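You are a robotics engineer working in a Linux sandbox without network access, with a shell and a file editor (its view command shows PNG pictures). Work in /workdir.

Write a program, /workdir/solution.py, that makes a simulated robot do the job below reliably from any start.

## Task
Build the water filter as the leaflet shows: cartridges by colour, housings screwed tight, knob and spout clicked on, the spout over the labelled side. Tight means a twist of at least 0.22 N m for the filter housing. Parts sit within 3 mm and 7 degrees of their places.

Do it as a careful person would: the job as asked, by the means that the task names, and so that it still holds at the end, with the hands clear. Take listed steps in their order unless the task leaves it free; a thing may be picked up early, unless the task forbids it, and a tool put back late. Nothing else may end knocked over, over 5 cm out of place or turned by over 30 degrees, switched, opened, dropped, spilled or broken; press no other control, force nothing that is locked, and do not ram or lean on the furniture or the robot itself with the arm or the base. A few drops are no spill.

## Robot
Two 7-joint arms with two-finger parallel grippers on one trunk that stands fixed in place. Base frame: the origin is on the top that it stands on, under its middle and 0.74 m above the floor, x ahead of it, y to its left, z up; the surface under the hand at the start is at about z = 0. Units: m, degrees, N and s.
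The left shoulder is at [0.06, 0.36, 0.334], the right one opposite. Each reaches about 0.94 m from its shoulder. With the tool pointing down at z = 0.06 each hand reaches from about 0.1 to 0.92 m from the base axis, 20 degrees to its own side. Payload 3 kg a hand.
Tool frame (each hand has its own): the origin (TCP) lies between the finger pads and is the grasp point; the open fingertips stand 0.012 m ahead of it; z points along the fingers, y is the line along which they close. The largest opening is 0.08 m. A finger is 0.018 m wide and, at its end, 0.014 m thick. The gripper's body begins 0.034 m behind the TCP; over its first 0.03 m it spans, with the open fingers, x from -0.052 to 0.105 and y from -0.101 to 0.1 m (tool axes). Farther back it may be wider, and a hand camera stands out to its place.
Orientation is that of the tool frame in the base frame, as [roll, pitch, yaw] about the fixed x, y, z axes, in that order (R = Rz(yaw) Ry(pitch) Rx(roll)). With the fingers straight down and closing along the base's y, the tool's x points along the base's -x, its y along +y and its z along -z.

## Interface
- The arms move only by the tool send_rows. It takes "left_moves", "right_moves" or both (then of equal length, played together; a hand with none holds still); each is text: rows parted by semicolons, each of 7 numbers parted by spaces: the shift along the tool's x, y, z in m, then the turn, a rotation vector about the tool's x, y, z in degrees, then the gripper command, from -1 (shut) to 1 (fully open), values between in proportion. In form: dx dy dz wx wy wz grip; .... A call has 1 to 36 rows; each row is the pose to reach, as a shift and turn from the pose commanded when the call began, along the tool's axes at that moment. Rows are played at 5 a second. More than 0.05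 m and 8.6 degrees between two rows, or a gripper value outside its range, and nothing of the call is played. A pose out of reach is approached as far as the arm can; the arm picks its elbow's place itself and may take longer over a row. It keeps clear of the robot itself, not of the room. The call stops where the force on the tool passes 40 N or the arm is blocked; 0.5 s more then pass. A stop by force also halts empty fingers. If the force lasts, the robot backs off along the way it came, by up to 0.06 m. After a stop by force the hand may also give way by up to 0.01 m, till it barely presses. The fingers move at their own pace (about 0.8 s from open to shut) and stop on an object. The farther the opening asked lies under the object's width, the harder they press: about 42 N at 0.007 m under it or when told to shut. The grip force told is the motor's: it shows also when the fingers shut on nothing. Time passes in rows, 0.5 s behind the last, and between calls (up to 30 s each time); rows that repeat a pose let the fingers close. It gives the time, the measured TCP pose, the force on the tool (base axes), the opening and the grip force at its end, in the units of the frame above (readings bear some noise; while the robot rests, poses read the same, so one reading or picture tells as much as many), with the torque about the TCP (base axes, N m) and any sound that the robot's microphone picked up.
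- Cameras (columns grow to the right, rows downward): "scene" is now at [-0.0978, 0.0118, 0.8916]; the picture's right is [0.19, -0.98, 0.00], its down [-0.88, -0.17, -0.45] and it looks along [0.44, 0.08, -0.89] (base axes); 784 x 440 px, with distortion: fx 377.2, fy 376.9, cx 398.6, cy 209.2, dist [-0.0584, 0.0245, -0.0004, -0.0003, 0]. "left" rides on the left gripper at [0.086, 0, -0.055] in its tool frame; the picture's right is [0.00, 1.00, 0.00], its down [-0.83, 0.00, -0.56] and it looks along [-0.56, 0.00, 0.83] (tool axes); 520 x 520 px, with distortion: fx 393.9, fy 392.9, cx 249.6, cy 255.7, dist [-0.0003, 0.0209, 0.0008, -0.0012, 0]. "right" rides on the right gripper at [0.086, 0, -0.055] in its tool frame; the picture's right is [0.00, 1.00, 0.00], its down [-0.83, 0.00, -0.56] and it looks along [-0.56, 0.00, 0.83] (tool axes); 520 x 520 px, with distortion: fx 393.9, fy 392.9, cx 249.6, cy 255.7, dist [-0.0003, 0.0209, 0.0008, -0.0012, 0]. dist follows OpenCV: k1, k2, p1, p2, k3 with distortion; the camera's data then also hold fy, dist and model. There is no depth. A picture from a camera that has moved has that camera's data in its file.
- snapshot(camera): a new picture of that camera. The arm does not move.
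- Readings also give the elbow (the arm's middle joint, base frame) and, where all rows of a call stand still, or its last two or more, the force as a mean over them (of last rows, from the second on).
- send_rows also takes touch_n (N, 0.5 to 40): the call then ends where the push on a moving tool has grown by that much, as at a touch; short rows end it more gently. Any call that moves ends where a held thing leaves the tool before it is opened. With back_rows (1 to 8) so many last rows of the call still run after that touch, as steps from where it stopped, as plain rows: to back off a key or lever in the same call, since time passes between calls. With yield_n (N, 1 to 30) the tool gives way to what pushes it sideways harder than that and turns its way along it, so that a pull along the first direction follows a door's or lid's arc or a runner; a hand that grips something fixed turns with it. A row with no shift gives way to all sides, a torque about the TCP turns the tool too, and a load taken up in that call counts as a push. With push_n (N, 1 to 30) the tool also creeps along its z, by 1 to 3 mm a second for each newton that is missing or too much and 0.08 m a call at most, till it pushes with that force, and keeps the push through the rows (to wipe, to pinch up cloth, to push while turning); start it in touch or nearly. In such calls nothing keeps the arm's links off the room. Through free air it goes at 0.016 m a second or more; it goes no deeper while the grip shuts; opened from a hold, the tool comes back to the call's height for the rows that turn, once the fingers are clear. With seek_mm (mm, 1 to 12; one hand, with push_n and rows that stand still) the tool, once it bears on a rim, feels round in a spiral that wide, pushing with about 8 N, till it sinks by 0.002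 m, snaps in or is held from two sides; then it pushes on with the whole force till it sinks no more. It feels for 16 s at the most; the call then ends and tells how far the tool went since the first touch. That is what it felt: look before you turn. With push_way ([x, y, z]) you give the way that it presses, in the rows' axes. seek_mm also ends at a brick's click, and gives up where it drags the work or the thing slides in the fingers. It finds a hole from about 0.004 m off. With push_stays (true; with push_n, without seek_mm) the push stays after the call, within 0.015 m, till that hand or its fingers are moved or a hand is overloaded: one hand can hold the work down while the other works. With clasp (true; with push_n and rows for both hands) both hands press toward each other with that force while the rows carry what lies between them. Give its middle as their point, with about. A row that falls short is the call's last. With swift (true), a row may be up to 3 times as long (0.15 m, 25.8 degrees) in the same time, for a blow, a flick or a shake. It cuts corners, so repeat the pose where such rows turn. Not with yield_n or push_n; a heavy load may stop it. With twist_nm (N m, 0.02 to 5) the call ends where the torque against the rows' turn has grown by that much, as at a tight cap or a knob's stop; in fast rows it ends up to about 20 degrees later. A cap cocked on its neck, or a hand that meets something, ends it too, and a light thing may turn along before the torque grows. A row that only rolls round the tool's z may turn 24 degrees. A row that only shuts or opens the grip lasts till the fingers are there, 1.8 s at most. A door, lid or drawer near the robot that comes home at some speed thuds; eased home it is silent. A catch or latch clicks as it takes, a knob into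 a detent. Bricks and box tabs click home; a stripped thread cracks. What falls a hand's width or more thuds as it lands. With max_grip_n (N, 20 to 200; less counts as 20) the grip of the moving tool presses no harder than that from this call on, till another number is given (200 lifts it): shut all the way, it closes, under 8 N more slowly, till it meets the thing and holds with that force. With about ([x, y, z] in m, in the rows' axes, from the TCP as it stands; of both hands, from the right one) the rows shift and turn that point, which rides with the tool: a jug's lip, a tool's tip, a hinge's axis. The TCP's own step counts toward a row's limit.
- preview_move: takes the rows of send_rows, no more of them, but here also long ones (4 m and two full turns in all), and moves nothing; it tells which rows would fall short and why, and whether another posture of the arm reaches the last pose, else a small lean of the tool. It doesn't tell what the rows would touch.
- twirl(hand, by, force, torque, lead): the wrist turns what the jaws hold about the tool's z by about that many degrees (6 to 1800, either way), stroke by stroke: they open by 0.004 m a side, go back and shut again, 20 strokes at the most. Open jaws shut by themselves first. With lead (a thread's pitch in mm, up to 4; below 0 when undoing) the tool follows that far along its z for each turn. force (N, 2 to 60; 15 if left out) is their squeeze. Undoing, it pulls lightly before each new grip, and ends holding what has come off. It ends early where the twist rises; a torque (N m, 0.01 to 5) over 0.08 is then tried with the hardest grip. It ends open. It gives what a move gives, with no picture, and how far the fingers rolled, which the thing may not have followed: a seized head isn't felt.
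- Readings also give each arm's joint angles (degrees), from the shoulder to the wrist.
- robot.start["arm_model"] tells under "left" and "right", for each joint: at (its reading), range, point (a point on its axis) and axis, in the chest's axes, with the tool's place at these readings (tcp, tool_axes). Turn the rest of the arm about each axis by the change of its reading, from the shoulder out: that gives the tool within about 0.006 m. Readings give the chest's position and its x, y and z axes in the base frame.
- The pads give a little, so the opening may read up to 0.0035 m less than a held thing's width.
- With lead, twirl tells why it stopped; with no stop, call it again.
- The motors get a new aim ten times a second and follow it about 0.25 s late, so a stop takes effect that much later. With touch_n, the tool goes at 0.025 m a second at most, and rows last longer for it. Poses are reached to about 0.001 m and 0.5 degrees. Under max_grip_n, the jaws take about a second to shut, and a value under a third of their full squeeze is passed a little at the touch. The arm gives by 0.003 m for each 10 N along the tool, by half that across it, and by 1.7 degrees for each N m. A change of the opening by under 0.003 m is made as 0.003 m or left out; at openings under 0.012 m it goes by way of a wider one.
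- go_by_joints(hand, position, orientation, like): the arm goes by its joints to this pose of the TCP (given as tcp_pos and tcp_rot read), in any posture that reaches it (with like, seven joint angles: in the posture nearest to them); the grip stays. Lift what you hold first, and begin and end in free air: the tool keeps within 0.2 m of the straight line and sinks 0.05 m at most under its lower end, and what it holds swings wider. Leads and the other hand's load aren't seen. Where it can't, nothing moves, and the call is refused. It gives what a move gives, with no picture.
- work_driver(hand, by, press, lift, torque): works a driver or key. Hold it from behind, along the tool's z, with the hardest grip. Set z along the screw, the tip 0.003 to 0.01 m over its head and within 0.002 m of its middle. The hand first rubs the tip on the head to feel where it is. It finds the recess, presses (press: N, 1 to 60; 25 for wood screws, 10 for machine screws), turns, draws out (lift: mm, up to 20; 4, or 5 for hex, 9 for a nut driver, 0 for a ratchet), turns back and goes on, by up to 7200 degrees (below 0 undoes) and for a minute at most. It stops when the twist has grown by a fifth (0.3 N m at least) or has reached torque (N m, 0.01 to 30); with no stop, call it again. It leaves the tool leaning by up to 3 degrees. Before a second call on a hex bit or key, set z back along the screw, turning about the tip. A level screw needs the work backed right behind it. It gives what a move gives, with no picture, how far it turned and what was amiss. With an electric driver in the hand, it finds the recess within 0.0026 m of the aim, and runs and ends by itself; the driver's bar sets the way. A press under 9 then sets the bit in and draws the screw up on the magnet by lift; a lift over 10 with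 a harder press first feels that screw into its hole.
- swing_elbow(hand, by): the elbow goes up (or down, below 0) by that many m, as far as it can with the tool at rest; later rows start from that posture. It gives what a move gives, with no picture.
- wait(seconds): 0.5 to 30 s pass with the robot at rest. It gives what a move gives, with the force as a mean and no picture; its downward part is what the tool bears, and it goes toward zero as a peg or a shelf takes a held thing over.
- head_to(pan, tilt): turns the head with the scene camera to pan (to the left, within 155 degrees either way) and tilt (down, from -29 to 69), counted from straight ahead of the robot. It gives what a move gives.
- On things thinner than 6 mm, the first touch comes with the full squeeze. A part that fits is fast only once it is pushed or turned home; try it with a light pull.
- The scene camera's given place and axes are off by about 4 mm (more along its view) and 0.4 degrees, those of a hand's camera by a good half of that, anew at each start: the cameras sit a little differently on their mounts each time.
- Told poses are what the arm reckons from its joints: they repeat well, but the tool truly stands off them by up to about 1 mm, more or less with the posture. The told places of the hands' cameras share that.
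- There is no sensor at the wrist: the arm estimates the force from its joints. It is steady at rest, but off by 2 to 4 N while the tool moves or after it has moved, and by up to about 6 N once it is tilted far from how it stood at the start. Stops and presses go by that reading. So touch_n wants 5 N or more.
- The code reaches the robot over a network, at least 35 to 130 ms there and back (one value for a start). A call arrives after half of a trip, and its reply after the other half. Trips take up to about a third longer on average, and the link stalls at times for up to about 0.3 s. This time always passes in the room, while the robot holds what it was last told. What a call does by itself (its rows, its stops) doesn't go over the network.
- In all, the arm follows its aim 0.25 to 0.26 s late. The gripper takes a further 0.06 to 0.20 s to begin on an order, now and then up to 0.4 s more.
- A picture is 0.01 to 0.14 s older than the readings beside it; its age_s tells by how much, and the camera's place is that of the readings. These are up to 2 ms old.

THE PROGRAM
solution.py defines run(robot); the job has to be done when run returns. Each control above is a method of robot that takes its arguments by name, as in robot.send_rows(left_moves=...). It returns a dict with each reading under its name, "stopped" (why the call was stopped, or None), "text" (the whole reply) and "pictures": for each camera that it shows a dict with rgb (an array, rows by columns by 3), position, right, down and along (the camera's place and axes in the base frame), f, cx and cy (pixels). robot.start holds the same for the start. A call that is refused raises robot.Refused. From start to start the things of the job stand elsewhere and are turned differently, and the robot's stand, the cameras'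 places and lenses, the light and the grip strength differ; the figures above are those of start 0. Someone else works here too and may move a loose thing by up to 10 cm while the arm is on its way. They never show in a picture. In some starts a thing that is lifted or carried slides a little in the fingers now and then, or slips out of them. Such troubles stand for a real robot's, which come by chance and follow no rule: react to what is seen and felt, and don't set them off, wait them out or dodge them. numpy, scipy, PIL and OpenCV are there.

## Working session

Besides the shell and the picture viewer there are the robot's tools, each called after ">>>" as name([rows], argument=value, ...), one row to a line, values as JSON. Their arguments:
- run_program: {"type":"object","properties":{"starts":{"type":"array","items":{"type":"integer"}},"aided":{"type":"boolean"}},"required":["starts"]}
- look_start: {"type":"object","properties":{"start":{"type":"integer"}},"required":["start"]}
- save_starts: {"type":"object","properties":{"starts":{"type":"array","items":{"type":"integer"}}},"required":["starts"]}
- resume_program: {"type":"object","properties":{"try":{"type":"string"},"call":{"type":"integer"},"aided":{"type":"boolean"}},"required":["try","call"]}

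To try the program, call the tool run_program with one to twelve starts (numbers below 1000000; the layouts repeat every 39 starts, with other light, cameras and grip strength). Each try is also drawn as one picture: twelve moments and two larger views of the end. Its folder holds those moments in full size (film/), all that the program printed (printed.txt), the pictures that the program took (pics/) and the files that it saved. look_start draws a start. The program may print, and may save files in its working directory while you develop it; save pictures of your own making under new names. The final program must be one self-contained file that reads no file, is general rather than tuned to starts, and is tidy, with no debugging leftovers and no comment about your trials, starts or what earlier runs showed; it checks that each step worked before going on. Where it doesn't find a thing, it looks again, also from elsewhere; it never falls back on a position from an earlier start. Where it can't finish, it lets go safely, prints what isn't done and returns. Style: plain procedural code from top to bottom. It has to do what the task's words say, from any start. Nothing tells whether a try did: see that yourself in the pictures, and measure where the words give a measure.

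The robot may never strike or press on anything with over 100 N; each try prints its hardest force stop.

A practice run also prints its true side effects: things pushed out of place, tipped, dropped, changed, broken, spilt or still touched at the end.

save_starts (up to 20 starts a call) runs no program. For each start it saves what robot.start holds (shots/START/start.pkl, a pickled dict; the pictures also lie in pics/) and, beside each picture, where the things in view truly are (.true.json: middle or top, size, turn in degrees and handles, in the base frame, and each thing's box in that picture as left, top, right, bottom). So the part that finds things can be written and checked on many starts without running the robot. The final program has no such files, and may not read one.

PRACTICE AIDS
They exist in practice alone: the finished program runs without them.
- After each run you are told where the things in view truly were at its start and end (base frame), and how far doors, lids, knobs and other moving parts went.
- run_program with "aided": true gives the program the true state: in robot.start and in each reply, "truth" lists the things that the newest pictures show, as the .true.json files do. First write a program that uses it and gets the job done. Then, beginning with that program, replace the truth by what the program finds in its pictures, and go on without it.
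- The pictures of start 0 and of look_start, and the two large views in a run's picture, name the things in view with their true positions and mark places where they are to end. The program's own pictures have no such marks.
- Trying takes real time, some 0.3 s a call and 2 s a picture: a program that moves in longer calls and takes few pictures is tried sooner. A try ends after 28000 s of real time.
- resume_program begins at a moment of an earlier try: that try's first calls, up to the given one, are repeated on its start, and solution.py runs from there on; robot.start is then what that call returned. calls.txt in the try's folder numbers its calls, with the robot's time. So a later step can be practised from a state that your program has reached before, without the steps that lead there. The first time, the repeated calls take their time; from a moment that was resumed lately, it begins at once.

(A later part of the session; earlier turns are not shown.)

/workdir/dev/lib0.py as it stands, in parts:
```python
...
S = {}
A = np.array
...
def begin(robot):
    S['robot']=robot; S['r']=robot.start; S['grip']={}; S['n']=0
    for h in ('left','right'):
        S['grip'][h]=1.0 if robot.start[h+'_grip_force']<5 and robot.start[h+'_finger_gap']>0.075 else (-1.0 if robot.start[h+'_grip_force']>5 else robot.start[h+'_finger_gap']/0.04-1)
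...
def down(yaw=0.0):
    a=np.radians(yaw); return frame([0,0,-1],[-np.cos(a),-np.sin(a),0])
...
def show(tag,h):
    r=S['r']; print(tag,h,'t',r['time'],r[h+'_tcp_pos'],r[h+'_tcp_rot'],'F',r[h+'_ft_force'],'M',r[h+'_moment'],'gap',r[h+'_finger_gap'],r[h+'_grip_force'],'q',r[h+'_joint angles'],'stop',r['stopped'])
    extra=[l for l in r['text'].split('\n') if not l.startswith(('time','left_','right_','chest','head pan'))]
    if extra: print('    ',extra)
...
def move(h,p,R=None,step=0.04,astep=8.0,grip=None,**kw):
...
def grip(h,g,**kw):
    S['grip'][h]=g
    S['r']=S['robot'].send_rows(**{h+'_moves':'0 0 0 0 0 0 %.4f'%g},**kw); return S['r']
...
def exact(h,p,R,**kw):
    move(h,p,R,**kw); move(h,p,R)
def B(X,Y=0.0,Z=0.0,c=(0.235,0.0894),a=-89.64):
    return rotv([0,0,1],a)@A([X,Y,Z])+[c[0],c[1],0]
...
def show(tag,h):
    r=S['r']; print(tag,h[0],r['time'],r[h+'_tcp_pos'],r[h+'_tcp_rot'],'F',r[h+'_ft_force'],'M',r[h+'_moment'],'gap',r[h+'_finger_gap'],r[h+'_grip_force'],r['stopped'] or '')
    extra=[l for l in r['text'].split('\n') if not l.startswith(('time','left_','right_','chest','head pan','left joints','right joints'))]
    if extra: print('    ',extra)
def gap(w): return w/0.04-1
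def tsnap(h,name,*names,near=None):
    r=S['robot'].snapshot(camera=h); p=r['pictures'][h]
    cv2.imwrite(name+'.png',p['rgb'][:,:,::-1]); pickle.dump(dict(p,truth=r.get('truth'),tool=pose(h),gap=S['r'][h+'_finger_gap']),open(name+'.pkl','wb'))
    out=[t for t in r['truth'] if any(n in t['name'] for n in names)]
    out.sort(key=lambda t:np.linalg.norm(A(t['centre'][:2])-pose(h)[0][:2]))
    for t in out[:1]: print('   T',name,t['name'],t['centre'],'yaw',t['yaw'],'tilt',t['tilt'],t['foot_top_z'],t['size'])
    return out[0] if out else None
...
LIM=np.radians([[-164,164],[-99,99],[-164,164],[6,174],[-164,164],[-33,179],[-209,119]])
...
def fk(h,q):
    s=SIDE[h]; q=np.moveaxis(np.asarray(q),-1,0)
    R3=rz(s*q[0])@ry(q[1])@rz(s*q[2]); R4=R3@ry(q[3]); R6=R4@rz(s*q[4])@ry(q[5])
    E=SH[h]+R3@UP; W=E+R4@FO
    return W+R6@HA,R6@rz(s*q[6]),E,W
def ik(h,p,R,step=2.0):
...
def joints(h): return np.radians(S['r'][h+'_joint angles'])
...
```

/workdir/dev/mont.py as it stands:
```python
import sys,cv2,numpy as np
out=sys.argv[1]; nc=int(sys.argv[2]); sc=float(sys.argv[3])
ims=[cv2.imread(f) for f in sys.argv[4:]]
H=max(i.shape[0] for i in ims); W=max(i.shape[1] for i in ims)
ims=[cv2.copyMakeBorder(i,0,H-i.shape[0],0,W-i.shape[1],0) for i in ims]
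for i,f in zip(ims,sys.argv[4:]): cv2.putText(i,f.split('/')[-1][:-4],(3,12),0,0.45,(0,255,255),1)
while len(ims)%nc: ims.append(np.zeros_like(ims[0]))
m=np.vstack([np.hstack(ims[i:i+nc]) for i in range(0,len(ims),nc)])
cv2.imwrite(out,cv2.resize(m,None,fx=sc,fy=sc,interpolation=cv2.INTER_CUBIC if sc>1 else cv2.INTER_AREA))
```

>>> run_program(starts=[0])

```text
start 0: the program ran to its end; ended at 79 s after 51 calls; force stops 0; side effects: none; picture: runs/008_start0/film.png
truly, at the start (base frame, m): filter base middle [0.235, 0.089, 0.032], turned -90.0 degrees; sealing ring middle [0.405, 0.164, 0.023], turned -92.0 degrees; sediment cartridge middle [0.229, 0.328, 0.056], turned 25.0 degrees; sealing ring middle [0.402, 0.077, 0.023], turned -92.0 degrees; carbon cartridge middle [0.504, 0.51, 0.056], turned -62.0 degrees; sealing ring middle [0.399, -0.01, 0.023], turned -92.0 degrees; mineral cartridge middle [0.318, 0.302, 0.056], turned -173.0 degrees; filter housing middle [0.206, -0.163, 0.028], turned -161.0 degrees; filter housing middle [0.224, -0.274, 0.028], turned -3.0 degrees; filter housing middle [0.386, -0.236, 0.028], turned 41.0 degrees; valve knob middle [0.333, 0.248, 0.01], turned 173.0 degrees; filter spout middle [0.405, -0.108, 0.095], turned -2.0 degrees; filter leaflet middle [0.589, 0.115, 0.133], turned -89.0 degrees; ribbed parts board middle [0.401, 0.054, 0.016], turned -92.0 degrees
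truly, at the end (base frame, m): filter base middle [0.235, 0.089, 0.032], turned -90.0 degrees; sealing ring middle [0.405, 0.164, 0.023], turned -92.0 degrees; sediment cartridge middle [0.229, 0.328, 0.056], turned 25.0 degrees; sealing ring middle [0.402, 0.077, 0.023], turned -92.0 degrees; carbon cartridge middle [0.504, 0.51, 0.056], turned -62.0 degrees; sealing ring middle [0.399, -0.01, 0.023], turned -92.0 degrees; mineral cartridge middle [0.318, 0.302, 0.056], turned -173.0 degrees; filter housing middle [0.206, -0.163, 0.028], turned -161.0 degrees; filter housing middle [0.224, -0.274, 0.028], turned -3.0 degrees; filter housing middle [0.386, -0.236, 0.028], turned 41.0 degrees; valve knob middle [0.333, 0.248, 0.01], turned 173.0 degrees; filter spout middle [0.405, -0.108, 0.095], turned -2.0 degrees; ribbed parts board middle [0.401, 0.054, 0.016], turned -92.0 degrees; filter leaflet middle [0.589, 0.115, 0.133], turned -89.0 degrees
ched as far as the arm can: row 1 (row 1: the arm would meet the other arm; short by 0.029 m and 0.0 degrees)']
    -0.1 [68.5, 9.7, 5.0, 104.9, -0.9, 65.5, -15.9] [0.103, -0.2319, 0.6319] ['right hand out of reach, approached as far as the arm can: row 1 (row 1: the arm would meet the other arm; short by 0.03 m and 0.0 degrees)']
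    0 [68.4, 9.1, 5.1, 104.4, -1.0, 66.1, -15.9] [0.1011, -0.235, 0.6331] []
goj right 37.3 [  32.7  -50.2    0.9  158.6    0.7   71.6 -147. ] -> [34.3, -50.5, -0.6, 158.8, -0.4, 71.5, -145.8] [-0.098, -0.469, 0.599]
['chest position: [0.0, 0.0001, 0.3342]', 'chest axes: [[1.0, -0.0001, 0.0], [0.0001, 1.0, 0.0], [0.0, 0.0, 1.0]]', 'head pan, tilt: [10.7, 63.3]']
    0 [34.4, -50.1, -0.7, 158.4, -0.3, 71.9, -145.8] [-0.096, -0.468, 0.6] []
    -0.05 [34.7, -47.7, -0.8, 164.6, -0.9, 63.1, -145.6] [-0.0858, -0.4621, 0.6081] []
    -0.1 [34.9, -43.3, -1.3, 170.1, -1.4, 53.3, -145.4] [-0.068, -0.4509, 0.62] []
    -0.1 [34.8, -43.3, -1.3, 169.9, -1.4, 53.3, -145.4] [-0.0669, -0.4511, 0.621] []
    -0.1 [35.0, -43.1, -1.6, 169.9, -0.8, 53.4, -145.3] [-0.066, -0.451, 0.621] []
    0 [34.7, -50.6, -0.8, 158.7, -0.8, 71.7, -145.9] [-0.097, -0.4699, 0.598] []
goj right 47.3 [ 10.6 -48.4   0.9 157.6   0.7  70.8  11. ] -> [10.1, -48.5, 1.4, 157.7, 1.2, 70.8, 10.5] [-0.1201, -0.3902, 0.605]
['chest position: [0.0, 0.0001, 0.3342]', 'chest axes: [[1.0, 0.0, 0.0], [0.0, 1.0, 0.0], [0.0, 0.0, 1.0]]', 'head pan, tilt: [10.7, 63.3]']
    0 [10.1, -48.4, 1.3, 157.5, 1.2, 70.8, 10.5] [-0.1188, -0.39, 0.6059] []
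    -0.05 [9.8, -45.9, 1.9, 163.7, 1.2, 62.3, 11.1] [-0.1081, -0.3859, 0.6132] []
    -0.1 [10.2, -41.3, 1.6, 168.9, 1.7, 52.5, 10.1] [-0.0849, -0.3839, 0.626] []
    -0.1 [10.1, -41.2, 2.1, 168.8, 1.5, 52.4, 10.5] [-0.0841, -0.3829, 0.6259] []
    -0.1 [9.9, -41.3, 2.1, 168.7, 1.5, 52.6, 10.8] [-0.0852, -0.3822, 0.6261] []
    0 [9.8, -48.9, 1.4, 158.0, 1.4, 70.6, 10.1] [-0.1218, -0.3889, 0.6041] []
goj right 55.4 [ 37.2 -26.8  -0.3 143.1  -0.2  63.7  37. ] -> [36.8, -26.8, 0.0, 143.1, 0.2, 63.7, 36.8] [0.0051, -0.4011, 0.6532]
goj left 58.6 [  -4.9  -43.4    2.6  149.1   57.9   84.1 -105. ] -> [-2.3, -43.3, 0.8, 149.2, 56.9, 82.6, -104.3] [-0.097, 0.353, 0.6201]
goj left 77.1 [ -44.1  -41.7   -1.6  141.2   19.6  132.9 -155. ] -> [-43.0, -41.9, -2.7, 141.4, 19.7, 132.6, -154.3] [-0.0521, 0.261, 0.6239]
goj left 78.7 [ -21.   -52.3   -0.2  155.1   20.8  108.6 -145. ] -> [-17.6, -52.3, -2.8, 155.2, 19.9, 107.9, -142.8] [-0.131, 0.3027, 0.593]
```

```bash
cd /workdir; R=$(ls -d runs/*|tail -1); head -c 2500 $R/printed.txt; python3 dev/mont.py view/a.png 3 1 $R/g?.png
```

```text
[-0.0002 -0.0004  0.0002]
[ 0.     -0.0001  0.0002]
goj left 2.3 [-50.5 -46.4  -0.8 141.9  -0.6  84.5  -1. ] -> [-49.1, -46.4, -2.0, 141.9, -1.1, 84.5, -0.4] [-0.0549, 0.2321, 0.6121]
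goj right 8.2 [   2.3   23.3   63.3   99.4  -21.9   71.  -197. ] -> [2.4, 23.2, 63.1, 99.4, -21.8, 71.0, -197.3] [0.215, -0.2799, 0.61]
['chest position: [0.0, 0.0001, 0.3342]', 'chest axes: [[1.0, 0.0, 0.0], [0.0, 1.0, 0.0], [0.0, 0.0, 1.0]]', 'head pan, tilt: [10.7, 63.3]']
    0 [2.6, 23.3, 62.9, 99.3, -21.8, 71.1, -196.8] [0.2162, -0.2789, 0.61] []
    -0.05 [3.8, 26.0, 60.8, 103.6, -25.0, 65.3, -195.2] [0.2292, -0.276, 0.6] []
    -0.1 [5.6, 29.4, 57.9, 107.0, -28.6, 59.4, -192.9] [0.246, -0.2718, 0.5881] []
    -0.1 [5.7, 29.4, 57.8, 106.8, -28.7, 59.9, -192.8] [0.245, -0.2712, 0.588] []
    -0.1 [5.8, 29.4, 57.7, 106.8, -28.7, 59.9, -192.3] [0.245, -0.2712, 0.588] []
    0 [1.9, 23.0, 63.4, 99.9, -21.8, 70.6, -197.2] [0.215, -0.281, 0.6101] []
goj right 21.0 [ 74.9   9.3  -1.8 103.9   0.3  66.8  73. ] -> [70.2, 9.3, 3.2, 103.9, -0.5, 66.9, 73.6] [0.1009, -0.234, 0.6331]
['chest position: [0.0, 0.0001, 0.3342]', 'chest axes: [[1.0, 0.0, 0.0], [0.0, 1.0, 0.0], [0.0, 0.0, 1.0]]', 'head pan, tilt: [10.7, 63.3]']
    0 [70.1, 9.3, 3.2, 103.9, -0.5, 66.9, 73.5] [0.1009, -0.234, 0.6331] []
    -0.05 [70.0, 10.3, 3.5, 106.9, -0.9, 62.5, 73.9] [0.102, -0.2291, 0.6301] ['right hand out of reach, approached as far as the arm can: row 2 (row 2: the arm would meet the other arm; short by 0.022 m and 0.0 degrees)']
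    -0.1 [70.0, 10.3, 3.5, 106.9, -0.9, 62.5, 73.8] [0.102, -0.2291, 0.6301] ['right hand out of reach, approached as far as the arm can: row 1 (row 1: the arm would meet the other arm; short by 0.036 m and 0.0 degrees)']
    -0.1 [70.0, 10.3, 3.5, 106.9, -0.9, 62.5, 73.8] [0.102, -0.2291, 0.6301] ['right hand out of reach, approached as far as the arm can: row 1 (row 1: the arm would meet the other arm; short by 0.036 m and 0.0 degrees)']
    -0.1 [70.0, 10.3, 3.5, 106.9, -0.9, 62.5, 73.8] [0.102, -0.2291, 0.6301] ['right hand out of reach, approached as far as the arm can: row 1 (row 1: the arm would meet the other arm; short by 0.036 m and 0.0 degrees)']
    0 [69.7, 9.5, 3.7, 103.6, -0.6, 67.2, 73.6] [0.101, -0.2328, 0.632] []
goj right 28.8 [ 74.9   9.3  -1.8 103.9   0.3  66.8 -17. ] -> [68.5, 9.3, 5.0, 103.9, -0.8, 66.9, -16.6] [0.1021, -0.234, 0.633]
['chest position: [0.0, 0.0001, 0.3342]', 'chest axes: [[1.0, 0.0, 0.0], [0.0, 1.0, 0.0], [0.0, 0.0, 1.0]]', 'head p
```

View /workdir/view/a.png

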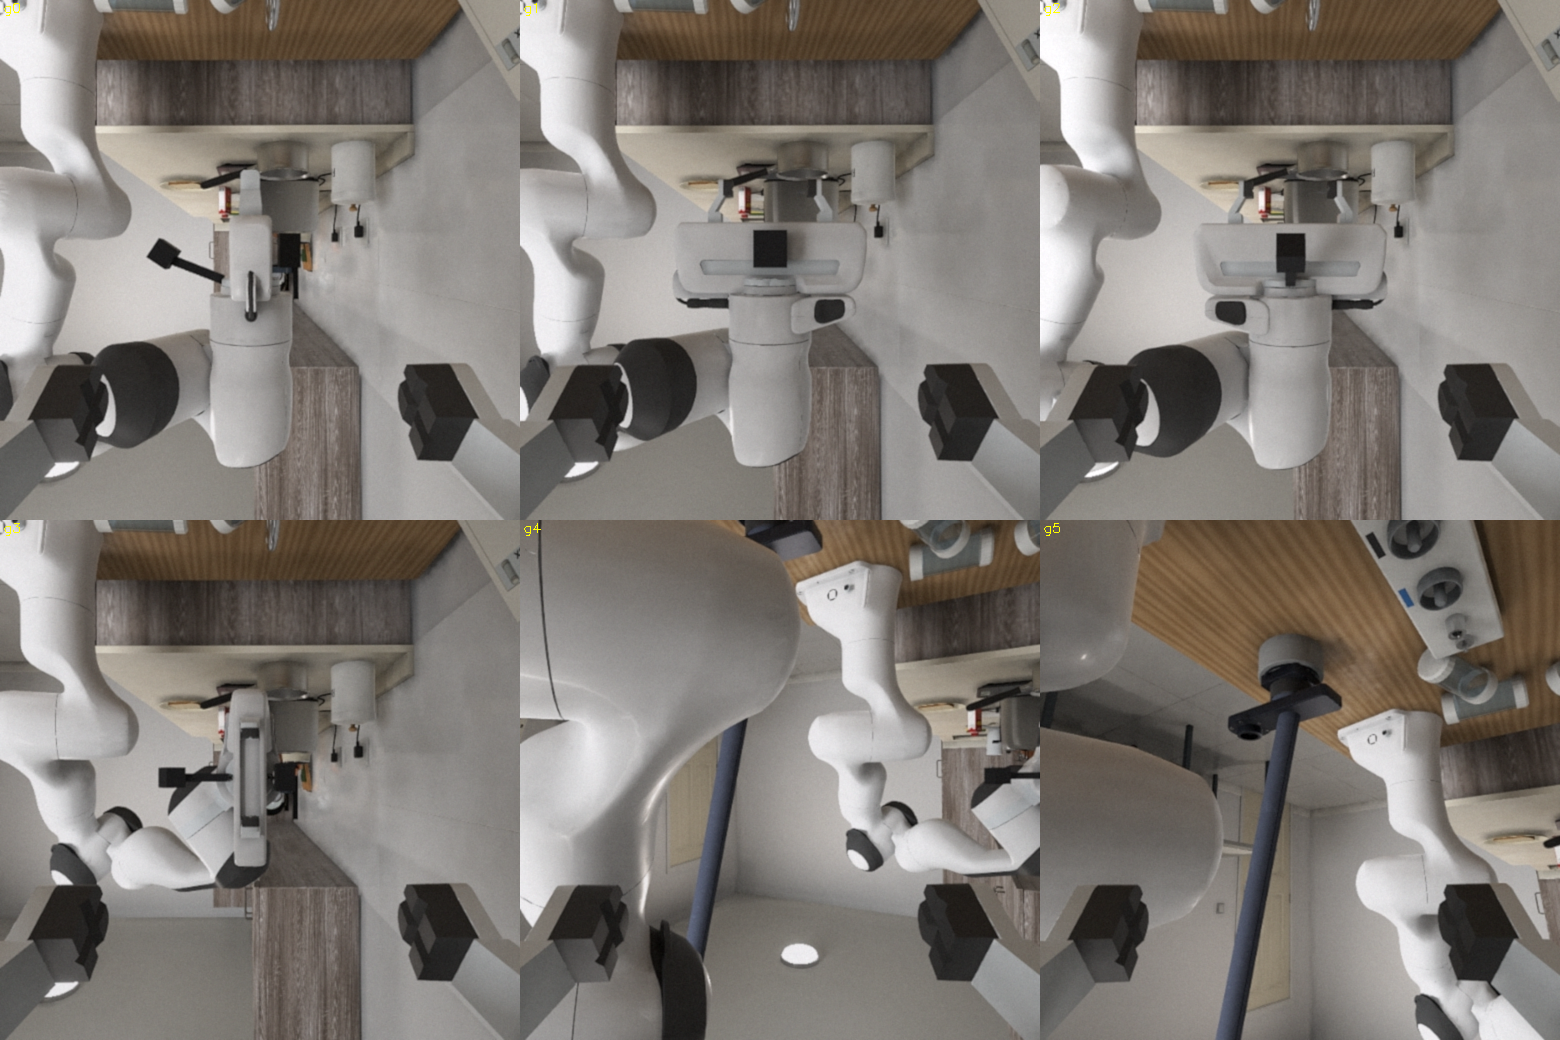

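```bash
cd /workdir; cat >> dev/lib0.py <<'EOF'
def goj(h,p,R,q=None):
    if q is None:
        Q=ik(h,A(p),R); E=fk(h,Q)[2]; m=np.minimum(Q-LIM[:,0],LIM[:,1]-Q)
        q=Q[np.argmax(E[:,2]-0.003*(1/(m+0.02)).sum(1)-0.05*abs(Q[:,2])-2*np.maximum(0,0.25-abs(E[:,1])))]
    try: S['r']=S['robot'].go_by_joints(hand=h,position=[float(v) for v in p],orientation=[float(v) for v in Rot.from_matrix(R).as_euler('xyz',degrees=True)],like=[float(v) for v in np.degrees(q)])
    except S['robot'].Refused as e: print('refused',e,np.round(np.degrees(q),1))
def park(h):
    q=np.radians([-30,0,0,95,0,85,-30]); p,R,_,_=fk(h,q); goj(h,p,R,q)
EOF
cat > dev/e5.py <<'EOF'
def run(robot):
    begin(robot)
    park('left'); h='right'
    R=down(-92); off=R[:,1]*0.026
    for k,(c,X,err) in enumerate([((0.405,0.164),-0.135,0),((0.402,0.077),-0.05,0.001),((0.399,-0.01),0.035,0.002)]):
        c=A([*c,0])+off
        goj(h,c+[0,0,0.3],R); grip(h,gap(0.016)); exact(h,c+[0,0,0.05],R); move(h,c+[0,0,0.033],R,step=0.005)
        grip(h,-1,max_grip_n=20); show('wall',h)
        move(h,c+[0,0,0.12],R); tsnap(h,'w%d_1'%k,'ring'); move(h,c+[0,0,0.3],R)
        R2=down(0); o2=R2[:,1]*0.026+[err,0,0]
        goj(h,B(X,0,0.3)+o2,R2); exact(h,B(X,0,0.08)+o2,R2); tsnap(h,'w%d_2'%k,'ring')
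        move(h,B(X,0,0.066)+o2,R2,step=0.003); show('low',h); 
        grip(h,gap(0.012)); show('open',h); tsnap(h,'w%d_3'%k,'ring')
        move(h,B(X,0,0.10)+o2,R2); tsnap(h,'w%d_4'%k,'ring'); move(h,B(X,0,0.30)+o2,R2)
EOF
cat dev/lib0.py dev/e5.py > solution.py
```

```text
(no output)
```

>>> run_program(starts=[0], aided=true)

```text
start 0: the program ran to its end; ended at 90 s after 63 calls; force stops 0; side effects: none; picture: runs/009_start0/film.png
truly, at the start (base frame, m): filter base middle [0.235, 0.089, 0.032], turned -90.0 degrees; sealing ring middle [0.405, 0.164, 0.023], turned -92.0 degrees; sediment cartridge middle [0.229, 0.328, 0.056], turned 25.0 degrees; sealing ring middle [0.402, 0.077, 0.023], turned -92.0 degrees; carbon cartridge middle [0.504, 0.51, 0.056], turned -62.0 degrees; sealing ring middle [0.399, -0.01, 0.023], turned -92.0 degrees; mineral cartridge middle [0.318, 0.302, 0.056], turned -173.0 degrees; filter housing middle [0.206, -0.163, 0.028], turned -161.0 degrees; filter housing middle [0.224, -0.274, 0.028], turned -3.0 degrees; filter housing middle [0.386, -0.236, 0.028], turned 41.0 degrees; valve knob middle [0.333, 0.248, 0.01], turned 173.0 degrees; filter spout middle [0.405, -0.108, 0.095], turned -2.0 degrees; filter leaflet middle [0.589, 0.115, 0.133], turned -89.0 degrees; ribbed parts board middle [0.401, 0.054, 0.016], turned -92.0 degrees
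truly, at the end (base frame, m): filter base middle [0.235, 0.088, 0.032], turned -90.0 degrees; sealing ring middle [0.295, 0.173, 0.023], turned -80.0 degrees; sediment cartridge middle [0.229, 0.328, 0.056], turned 25.0 degrees; sealing ring middle [0.234, 0.137, 0.04], turned 5.0 degrees; carbon cartridge middle [0.504, 0.51, 0.056], turned -62.0 degrees; sealing ring middle [0.234, 0.052, 0.04], turned 1.0 degrees; mineral cartridge middle [0.318, 0.302, 0.056], turned -173.0 degrees; filter housing middle [0.206, -0.163, 0.028], turned -161.0 degrees; filter housing middle [0.224, -0.274, 0.028], turned -3.0 degrees; filter housing middle [0.386, -0.236, 0.028], turned 41.0 degrees; valve knob middle [0.333, 0.248, 0.01], turned 173.0 degrees; filter spout middle [0.405, -0.108, 0.095], turned -2.0 degrees; ribbed parts board middle [0.401, 0.054, 0.016], turned -92.0 degrees; filter leaflet middle [0.589, 0.115, 0.133], turned -89.0 degrees
wall r 14.9 [0.4307, 0.1631, 0.0326] [179.7, -0.2, 87.7] F [0.8, -0.1, 1.2] M [-0.1, -0.04, -0.06] gap 0.005 20.4 
   T w0_1 sealing ring [0.405, 0.164, 0.111] yaw -92.0 tilt 1 [0.108, 0.114] [0.057, 0.057, 0.005]
refused it found no way there; nothing moved [ 70.   16.5   4.5 101.4  -1.4  62.1  75. ]
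   T w0_2 sealing ring [0.316, 0.189, 0.18] yaw -47.0 tilt 1 [0.177, 0.183] [0.057, 0.057, 0.005]
low r 27.2 [0.3324, 0.2053, 0.1794] [-179.9, 0.1, 133.7] F [-0.3, -0.4, 0.8] M [0.01, -0.06, 0.31] gap 0.005 19.7 
     ['right hand out of reach, approached as far as the arm can: row 2 (row 2: joint 7 at its end (1 is at the shoulder); short by 0.005 m and 2.0 degrees)']
open r 28.7 [0.3324, 0.2053, 0.1794] [-179.9, 0.1, 133.7] F [-0.3, -0.4, 0.9] M [0.01, -0.05, 0.29] gap 0.012 0.1 
     ['heard: thud']
   T w0_3 sealing ring [0.295, 0.173, 0.023] yaw -80.0 tilt 130 [-0.006, 0.051] [0.057, 0.057, 0.005]
   T w0_4 sealing ring [0.295, 0.173, 0.023] yaw -80.0 tilt 130 [-0.006, 0.051] [0.057, 0.057, 0.005]
wall r 40.3 [0.428, 0.0766, 0.0329] [180.0, 0.0, 87.9] F [0.6, -0.9, 0.7] M [0.21, 0.12, 0.06] gap 0.005 20.7 
   T w1_1 sealing ring [0.403, 0.076, 0.11] yaw -93.0 tilt 2 [0.106, 0.114] [0.057, 0.057, 0.005]
   T w1_2 sealing ring [0.236, 0.14, 0.07] yaw -1.0 tilt 2 [0.066, 0.074] [0.057, 0.057, 0.005]
low r 54.6 [0.2365, 0.1653, 0.0662] [179.9, 0.0, 179.9] F [0.6, -0.6, 2.0] M [-0.08, 0.18, 0.13] gap 0.005 20.9 
open r 55.6 [0.2365, 0.1653, 0.0662] [179.9, 0.0, -179.7] F [0.8, 0.2, 0.7] M [-0.08, 0.16, 0.07] gap 0.0118 0.1 
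   T w1_3 sealing ring [0.234, 0.138, 0.04] yaw 5.0 tilt 0 [0.037, 0.042] [0.057, 0.057, 0.005]
   T w1_4 sealing ring [0.234, 0.137, 0.04] yaw 5.0 tilt 0 [0.037, 0.042] [0.057, 0.057, 0.005]
wall r 72.2 [0.4249, -0.0105, 0.0332] [-180.0, 0.2, 87.9] F [0.1, 0.4, -0.1] M [-0.06, 0.0, 0.15] gap 0.005 21.7 
   T w2_1 sealing ring [0.398, -0.01, 0.111] yaw -93.0 tilt 2 [0.107, 0.114] [0.057, 0.057, 0.005]
   T w2_2 sealing ring [0.237, 0.055, 0.07] yaw -1.0 tilt 2 [0.067, 0.074] [0.057, 0.057, 0.005]
low r 86.3 [0.2373, 0.0804, 0.0666] [-179.9, 0.0, -180.0] F [0.9, 0.0, 1.4] M [-0.14, 0.22, -0.03] gap 0.005 21.7 
open r 87.5 [0.2373, 0.0803, 0.0665] [-179.9, 0.0, -179.9] F [1.0, 0.2, 2.0] M [-0.14, 0.18, 0.01] gap 0.012 0.1 
   T w2_3 sealing ring [0.234, 0.053, 0.04] yaw 1.0 tilt 0 [0.037, 0.042] [0.057, 0.057, 0.005]
   T w2_4 sealing ring [0.234, 0.052, 0.04] yaw 1.0 tilt 0 [0.037, 0.042] [0.057, 0.057, 0.005]
```

```bash
cd /workdir; R=$(ls -d runs/*|tail -1); head -c 1200 $R/printed.txt; python3 dev/mont.py view/a.png 4 0.7 $R/w?_?.png
```

```text
wall r 14.9 [0.4307, 0.1631, 0.0326] [179.7, -0.2, 87.7] F [0.8, -0.1, 1.2] M [-0.1, -0.04, -0.06] gap 0.005 20.4 
   T w0_1 sealing ring [0.405, 0.164, 0.111] yaw -92.0 tilt 1 [0.108, 0.114] [0.057, 0.057, 0.005]
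refused it found no way there; nothing moved [ 70.   16.5   4.5 101.4  -1.4  62.1  75. ]
   T w0_2 sealing ring [0.316, 0.189, 0.18] yaw -47.0 tilt 1 [0.177, 0.183] [0.057, 0.057, 0.005]
low r 27.2 [0.3324, 0.2053, 0.1794] [-179.9, 0.1, 133.7] F [-0.3, -0.4, 0.8] M [0.01, -0.06, 0.31] gap 0.005 19.7 
     ['right hand out of reach, approached as far as the arm can: row 2 (row 2: joint 7 at its end (1 is at the shoulder); short by 0.005 m and 2.0 degrees)']
open r 28.7 [0.3324, 0.2053, 0.1794] [-179.9, 0.1, 133.7] F [-0.3, -0.4, 0.9] M [0.01, -0.05, 0.29] gap 0.012 0.1 
     ['heard: thud']
   T w0_3 sealing ring [0.295, 0.173, 0.023] yaw -80.0 tilt 130 [-0.006, 0.051] [0.057, 0.057, 0.005]
   T w0_4 sealing ring [0.295, 0.173, 0.023] yaw -80.0 tilt 130 [-0.006, 0.051] [0.057, 0.057, 0.005]
wall r 40.3 [0.428, 0.0766, 0.0329] [180.0, 0.0, 87.9] F [0.6, -0.9, 0.7] M [0.21, 0.12, 0.06] gap 0.005 20.7 
   T w1_1 sealing ring [0.403, 0.076, 0.11] yaw -93.0 tilt 2 [0.106, 0.114
```

View /workdir/view/a.png

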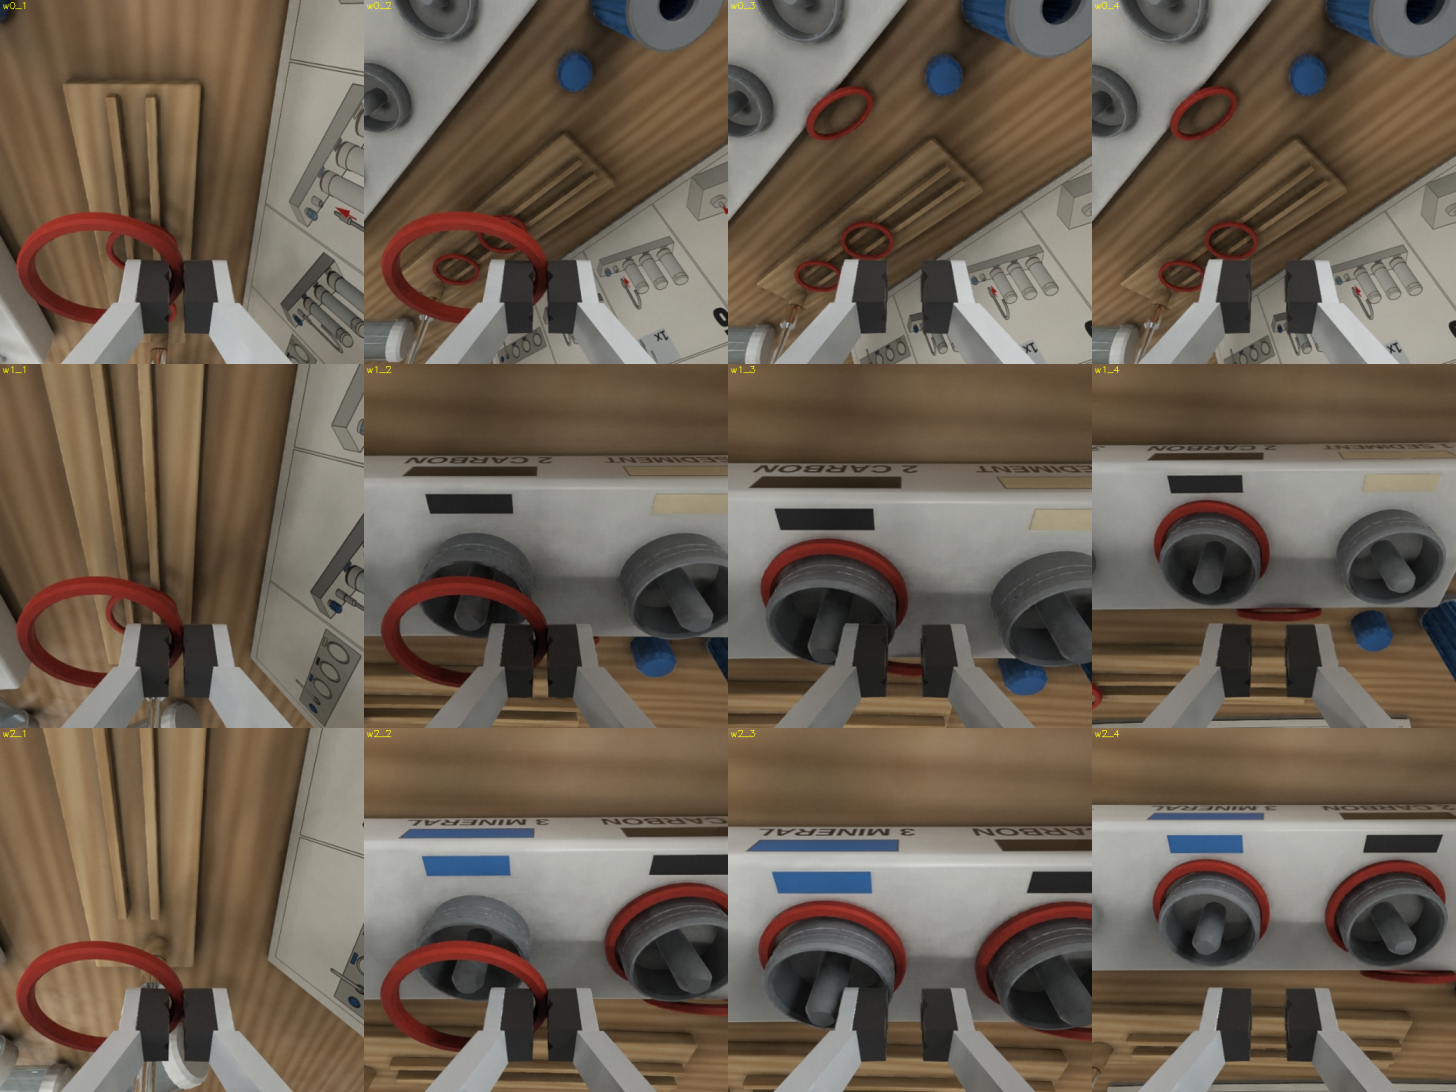

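```bash
cd /workdir; cat >> dev/lib0.py <<'EOF'
def goj(h,p,R,q=None):
    if q is None:
        Q=ik(h,A(p),R); E=fk(h,Q)[2]; m=np.minimum(Q-LIM[:,0],LIM[:,1]-Q)
        q=Q[np.argmax(E[:,2]-0.003*(1/(m+0.02)).sum(1)-0.05*abs(Q[:,2])-2*np.maximum(0,0.25-abs(E[:,1])))]
    def one(q):
        p,R,_,_=fk(h,q)
        S['r']=S['robot'].go_by_joints(hand=h,position=[float(v) for v in p],orientation=[float(v) for v in Rot.from_matrix(R).as_euler('xyz',degrees=True)],like=[float(v) for v in np.degrees(q)])
    try: one(q)
    except S['robot'].Refused as e:
        print('refused',e,np.round(np.degrees(joints(h))),np.round(np.degrees(q)))
        q0=joints(h)
        for f in (0.33,0.67,1): one(q0+(q-q0)*f)
EOF
cat > dev/e6.py <<'EOF'
def run(robot):
    begin(robot)
    park('left'); h='right'
    R=down(-92); off=R[:,1]*0.026
    for k,(c,X) in enumerate([((0.405,0.164),-0.135),((0.402,0.077),-0.05),((0.399,-0.01),0.035)]):
        c=A([*c,0])+off
        goj(h,c+[0,0,0.3],R); grip(h,gap(0.016)); exact(h,c+[0,0,0.05],R); move(h,c+[0,0,0.033],R,step=0.005)
        grip(h,-1,max_grip_n=20); move(h,c+[0,0,0.3],R)
        R2=down(60); o2=R2[:,1]*0.026
        goj(h,B(X,0,0.3)+o2,R2); exact(h,B(X,0,0.08)+o2,R2)
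        move(h,B(X,0,0.066)+o2,R2,step=0.003)
        move(h,B(X,0,0.066)+o2*1.1,R2,grip=gap(0.012)); grip(h,gap(0.012))
        move(h,B(X,0,0.10)+o2,R2); tsnap(h,'w%d_4'%k,'ring'); move(h,B(X,0,0.30)+o2,R2)
    for k,(c,X,h,yaw) in enumerate([((0.229,0.328),-0.135,'right',80),((0.504,0.51),-0.05,'left',0),((0.318,0.302),0.035,'left',-20)]):
        if k==1: park('right')
        R=down(yaw); c=A([*c,0])
        goj(h,c+[0,0,0.33],R); grip(h,gap(0.06)); exact(h,c+[0,0,0.14],R); tsnap(h,'c%d_0'%k,'cartr'); move(h,c+[0,0,0.097],R,step=0.01); show('at',h)
        grip(h,-1,max_grip_n=200); show('grip',h); move(h,c+[0,0,0.30],R); show('up',h);tsnap(h,'c%d_1'%k,'cartr')
        R=down(60 if h=='right' else -20); e=A([0.001*k,0,0])
        goj(h,B(X,0,0.3),R); exact(h,B(X,0,0.17)+e,R); tsnap(h,'c%d_2'%k,'cartr')
        move(h,B(X,0,0.128)+e,R,step=0.004,touch_n=8); show('down',h); tsnap(h,'c%d_3'%k,'cartr')
        S['r']=robot.send_rows(**{h+'_moves':';'.join(['0 0 0 0 0 0 -1']*6)},push_n=15); show('push',h); tsnap(h,'c%d_4'%k,'cartr')
        grip(h,gap(0.06)); move(h,B(X,0,0.2),R); tsnap(h,'c%d_5'%k,'cartr'); move(h,B(X,0,0.33),R)
EOF
cat dev/lib0.py dev/e6.py > solution.py
```

```text
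(no output)
```

>>> run_program(starts=[0], aided=true)

```text
start 0: the program crashed; ended at 23 s after 12 calls; force stops 0; side effects: wf seal0 is still touched; picture: runs/010_start0/film.png
truly, at the start (base frame, m): filter base middle [0.235, 0.089, 0.032], turned -90.0 degrees; sealing ring middle [0.405, 0.164, 0.023], turned -92.0 degrees; sediment cartridge middle [0.229, 0.328, 0.056], turned 25.0 degrees; sealing ring middle [0.402, 0.077, 0.023], turned -92.0 degrees; carbon cartridge middle [0.504, 0.51, 0.056], turned -62.0 degrees; sealing ring middle [0.399, -0.01, 0.023], turned -92.0 degrees; mineral cartridge middle [0.318, 0.302, 0.056], turned -173.0 degrees; filter housing middle [0.206, -0.163, 0.028], turned -161.0 degrees; filter housing middle [0.224, -0.274, 0.028], turned -3.0 degrees; filter housing middle [0.386, -0.236, 0.028], turned 41.0 degrees; valve knob middle [0.333, 0.248, 0.01], turned 173.0 degrees; filter spout middle [0.405, -0.108, 0.095], turned -2.0 degrees; filter leaflet middle [0.589, 0.115, 0.133], turned -89.0 degrees; ribbed parts board middle [0.401, 0.054, 0.016], turned -92.0 degrees
truly, at the end (base frame, m): filter base middle [0.235, 0.089, 0.032], turned -90.0 degrees; sealing ring middle [0.302, 0.237, 0.275], turned 130.0 degrees; sediment cartridge middle [0.229, 0.328, 0.056], turned 25.0 degrees; sealing ring middle [0.402, 0.077, 0.023], turned -92.0 degrees; carbon cartridge middle [0.504, 0.51, 0.056], turned -62.0 degrees; sealing ring middle [0.399, -0.01, 0.023], turned -92.0 degrees; mineral cartridge middle [0.318, 0.302, 0.056], turned -173.0 degrees; filter housing middle [0.206, -0.163, 0.028], turned -161.0 degrees; filter housing middle [0.224, -0.274, 0.028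], turned -3.0 degrees; filter housing middle [0.386, -0.236, 0.028], turned 41.0 degrees; valve knob middle [0.333, 0.248, 0.01], turned 173.0 degrees; filter spout middle [0.405, -0.108, 0.095], turned -2.0 degrees; ribbed parts board middle [0.401, 0.054, 0.016], turned -92.0 degrees; filter leaflet middle [0.589, 0.115, 0.133], turned -89.0 degrees
refused it found no way there; nothing moved [  16.   23.   44.   99.  -18.   65. -202.] [ 69.  13.   7. 106.  -2.  61.  17.]
Traceback (most recent call last):
  File "solution.py", line 126, in goj
    try: one(q)
         ~~~^^^
  File "solution.py", line 125, in one
    S['r']=S['robot'].go_by_joints(hand=h,position=[float(v) for v in p],orientation=[float(v) for v in Rot.from_matrix(R).as_euler('xyz',degrees=True)],like=[float(v) for v in np.degrees(q)])
           ~~~~~~~~~~~~~~~~~~~~~~~^^^^^^^^^^^^^^^^^^^^^^^^^^^^^^^^^^^^^^^^^^^^^^^^^^^^^^^^^^^^^^^^^^^^^^^^^^^^^^^^^^^^^^^^^^^^^^^^^^^^^^^^^^^^^^^^^^^^^^^^^^^^^^^^^^^^^^^^^^^^^^^^^^^^^^^^^^^^^^
Refused: it found no way there; nothing moved

During handling of the above exception, another exception occurred:

Traceback (most recent call last):
  File "solution.py", line 140, in run
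    goj(h,B(X,0,0.3)+o2,R2); exact(h,B(X,0,0.08)+o2,R2)
    ~~~^^^^^^^^^^^^^^^^^^^^
  File "solution.py", line 130, in goj
    for f in (0.33,0.67,1): one(q0+(q-q0)*f)
                            ~~~^^^^^^^^^^^^^
  File "solution.py", line 125, in one
    S['r']=S['robot'].go_by_joints(hand=h,position=[float(v) for v in p],orientation=[float(v) for v in Rot.from_matrix(R).as_euler('xyz',degrees=True)],like=[float(v) for v in np.degrees(q)])
           ~~~~~~~~~~~~~~~~~~~~~~~^^^^^^^^^^^^^^^^^^^^^^^^^^^^^^^^^^^^^^^^^^^^^^^^^^^^^^^^^^^^^^^^^^^^^^^^^^^^^^^^^^^^^^^^^^^^^^^^^^^^^^^^^^^^^^^^^^^^^^^^^^^^^^^^^^^^^^^^^^^^^^^^^^^^^^^^^^^^^^
Refused: it found no way there; nothing moved
```

```bash
cd /workdir; R=$(ls -d runs/*|tail -1); head -c 2200 $R/printed.txt; tail -1 $R/calls.txt; python3 dev/mont.py view/a.png 4 0.7 $R/c?_[0235].png
```

```text
refused it found no way there; nothing moved [  16.   23.   44.   99.  -18.   65. -202.] [ 69.  13.   7. 106.  -2.  61.  17.]
Traceback (most recent call last):
  File "solution.py", line 126, in goj
    try: one(q)
         ~~~^^^
  File "solution.py", line 125, in one
    S['r']=S['robot'].go_by_joints(hand=h,position=[float(v) for v in p],orientation=[float(v) for v in Rot.from_matrix(R).as_euler('xyz',degrees=True)],like=[float(v) for v in np.degrees(q)])
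           ~~~~~~~~~~~~~~~~~~~~~~~^^^^^^^^^^^^^^^^^^^^^^^^^^^^^^^^^^^^^^^^^^^^^^^^^^^^^^^^^^^^^^^^^^^^^^^^^^^^^^^^^^^^^^^^^^^^^^^^^^^^^^^^^^^^^^^^^^^^^^^^^^^^^^^^^^^^^^^^^^^^^^^^^^^^^^^^^^^^^^
Refused: it found no way there; nothing moved

During handling of the above exception, another exception occurred:

Traceback (most recent call last):
  File "solution.py", line 140, in run
    goj(h,B(X,0,0.3)+o2,R2); exact(h,B(X,0,0.08)+o2,R2)
    ~~~^^^^^^^^^^^^^^^^^^^^
  File "solution.py", line 130, in goj
    for f in (0.33,0.67,1): one(q0+(q-q0)*f)
                            ~~~^^^^^^^^^^^^^
  File "solution.py", line 125, in one
    S['r']=S['robot'].go_by_joints(hand=h,position=[float(v) for v in p],orientation=[float(v) for v in Rot.from_matrix(R).as_euler('xyz',degrees=True)],like=[float(v) for v in np.degrees(q)])
           ~~~~~~~~~~~~~~~~~~~~~~~^^^^^^^^^^^^^^^^^^^^^^^^^^^^^^^^^^^^^^^^^^^^^^^^^^^^^^^^^^^^^^^^^^^^^^^^^^^^^^^^^^^^^^^^^^^^^^^^^^^^^^^^^^^^^^^^^^^^^^^^^^^^^^^^^^^^^^^^^^^^^^^^^^^^^^^^^^^^^^
Refused: it found no way there; nothing moved
10 22.8 s go_by_joints[ WARN:0@0.015] global loadsave.cpp:275 findDecoder imread_('runs/010_start0/c?_[0235].png'): can't open/read file: check file path/integrity
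Traceback (most recent call last):
  File "/workdir/dev/mont.py", line 4, in <module>
    H=max(i.shape[0] for i in ims); W=max(i.shape[1] for i in ims)
  File "/workdir/dev/mont.py", line 4, in <genexpr>
    H=max(i.shape[0] for i in ims); W=max(i.shape[1] for i in ims)
          ^^^^^^^
AttributeError: 'NoneType' object has no attribute 'shape'
```

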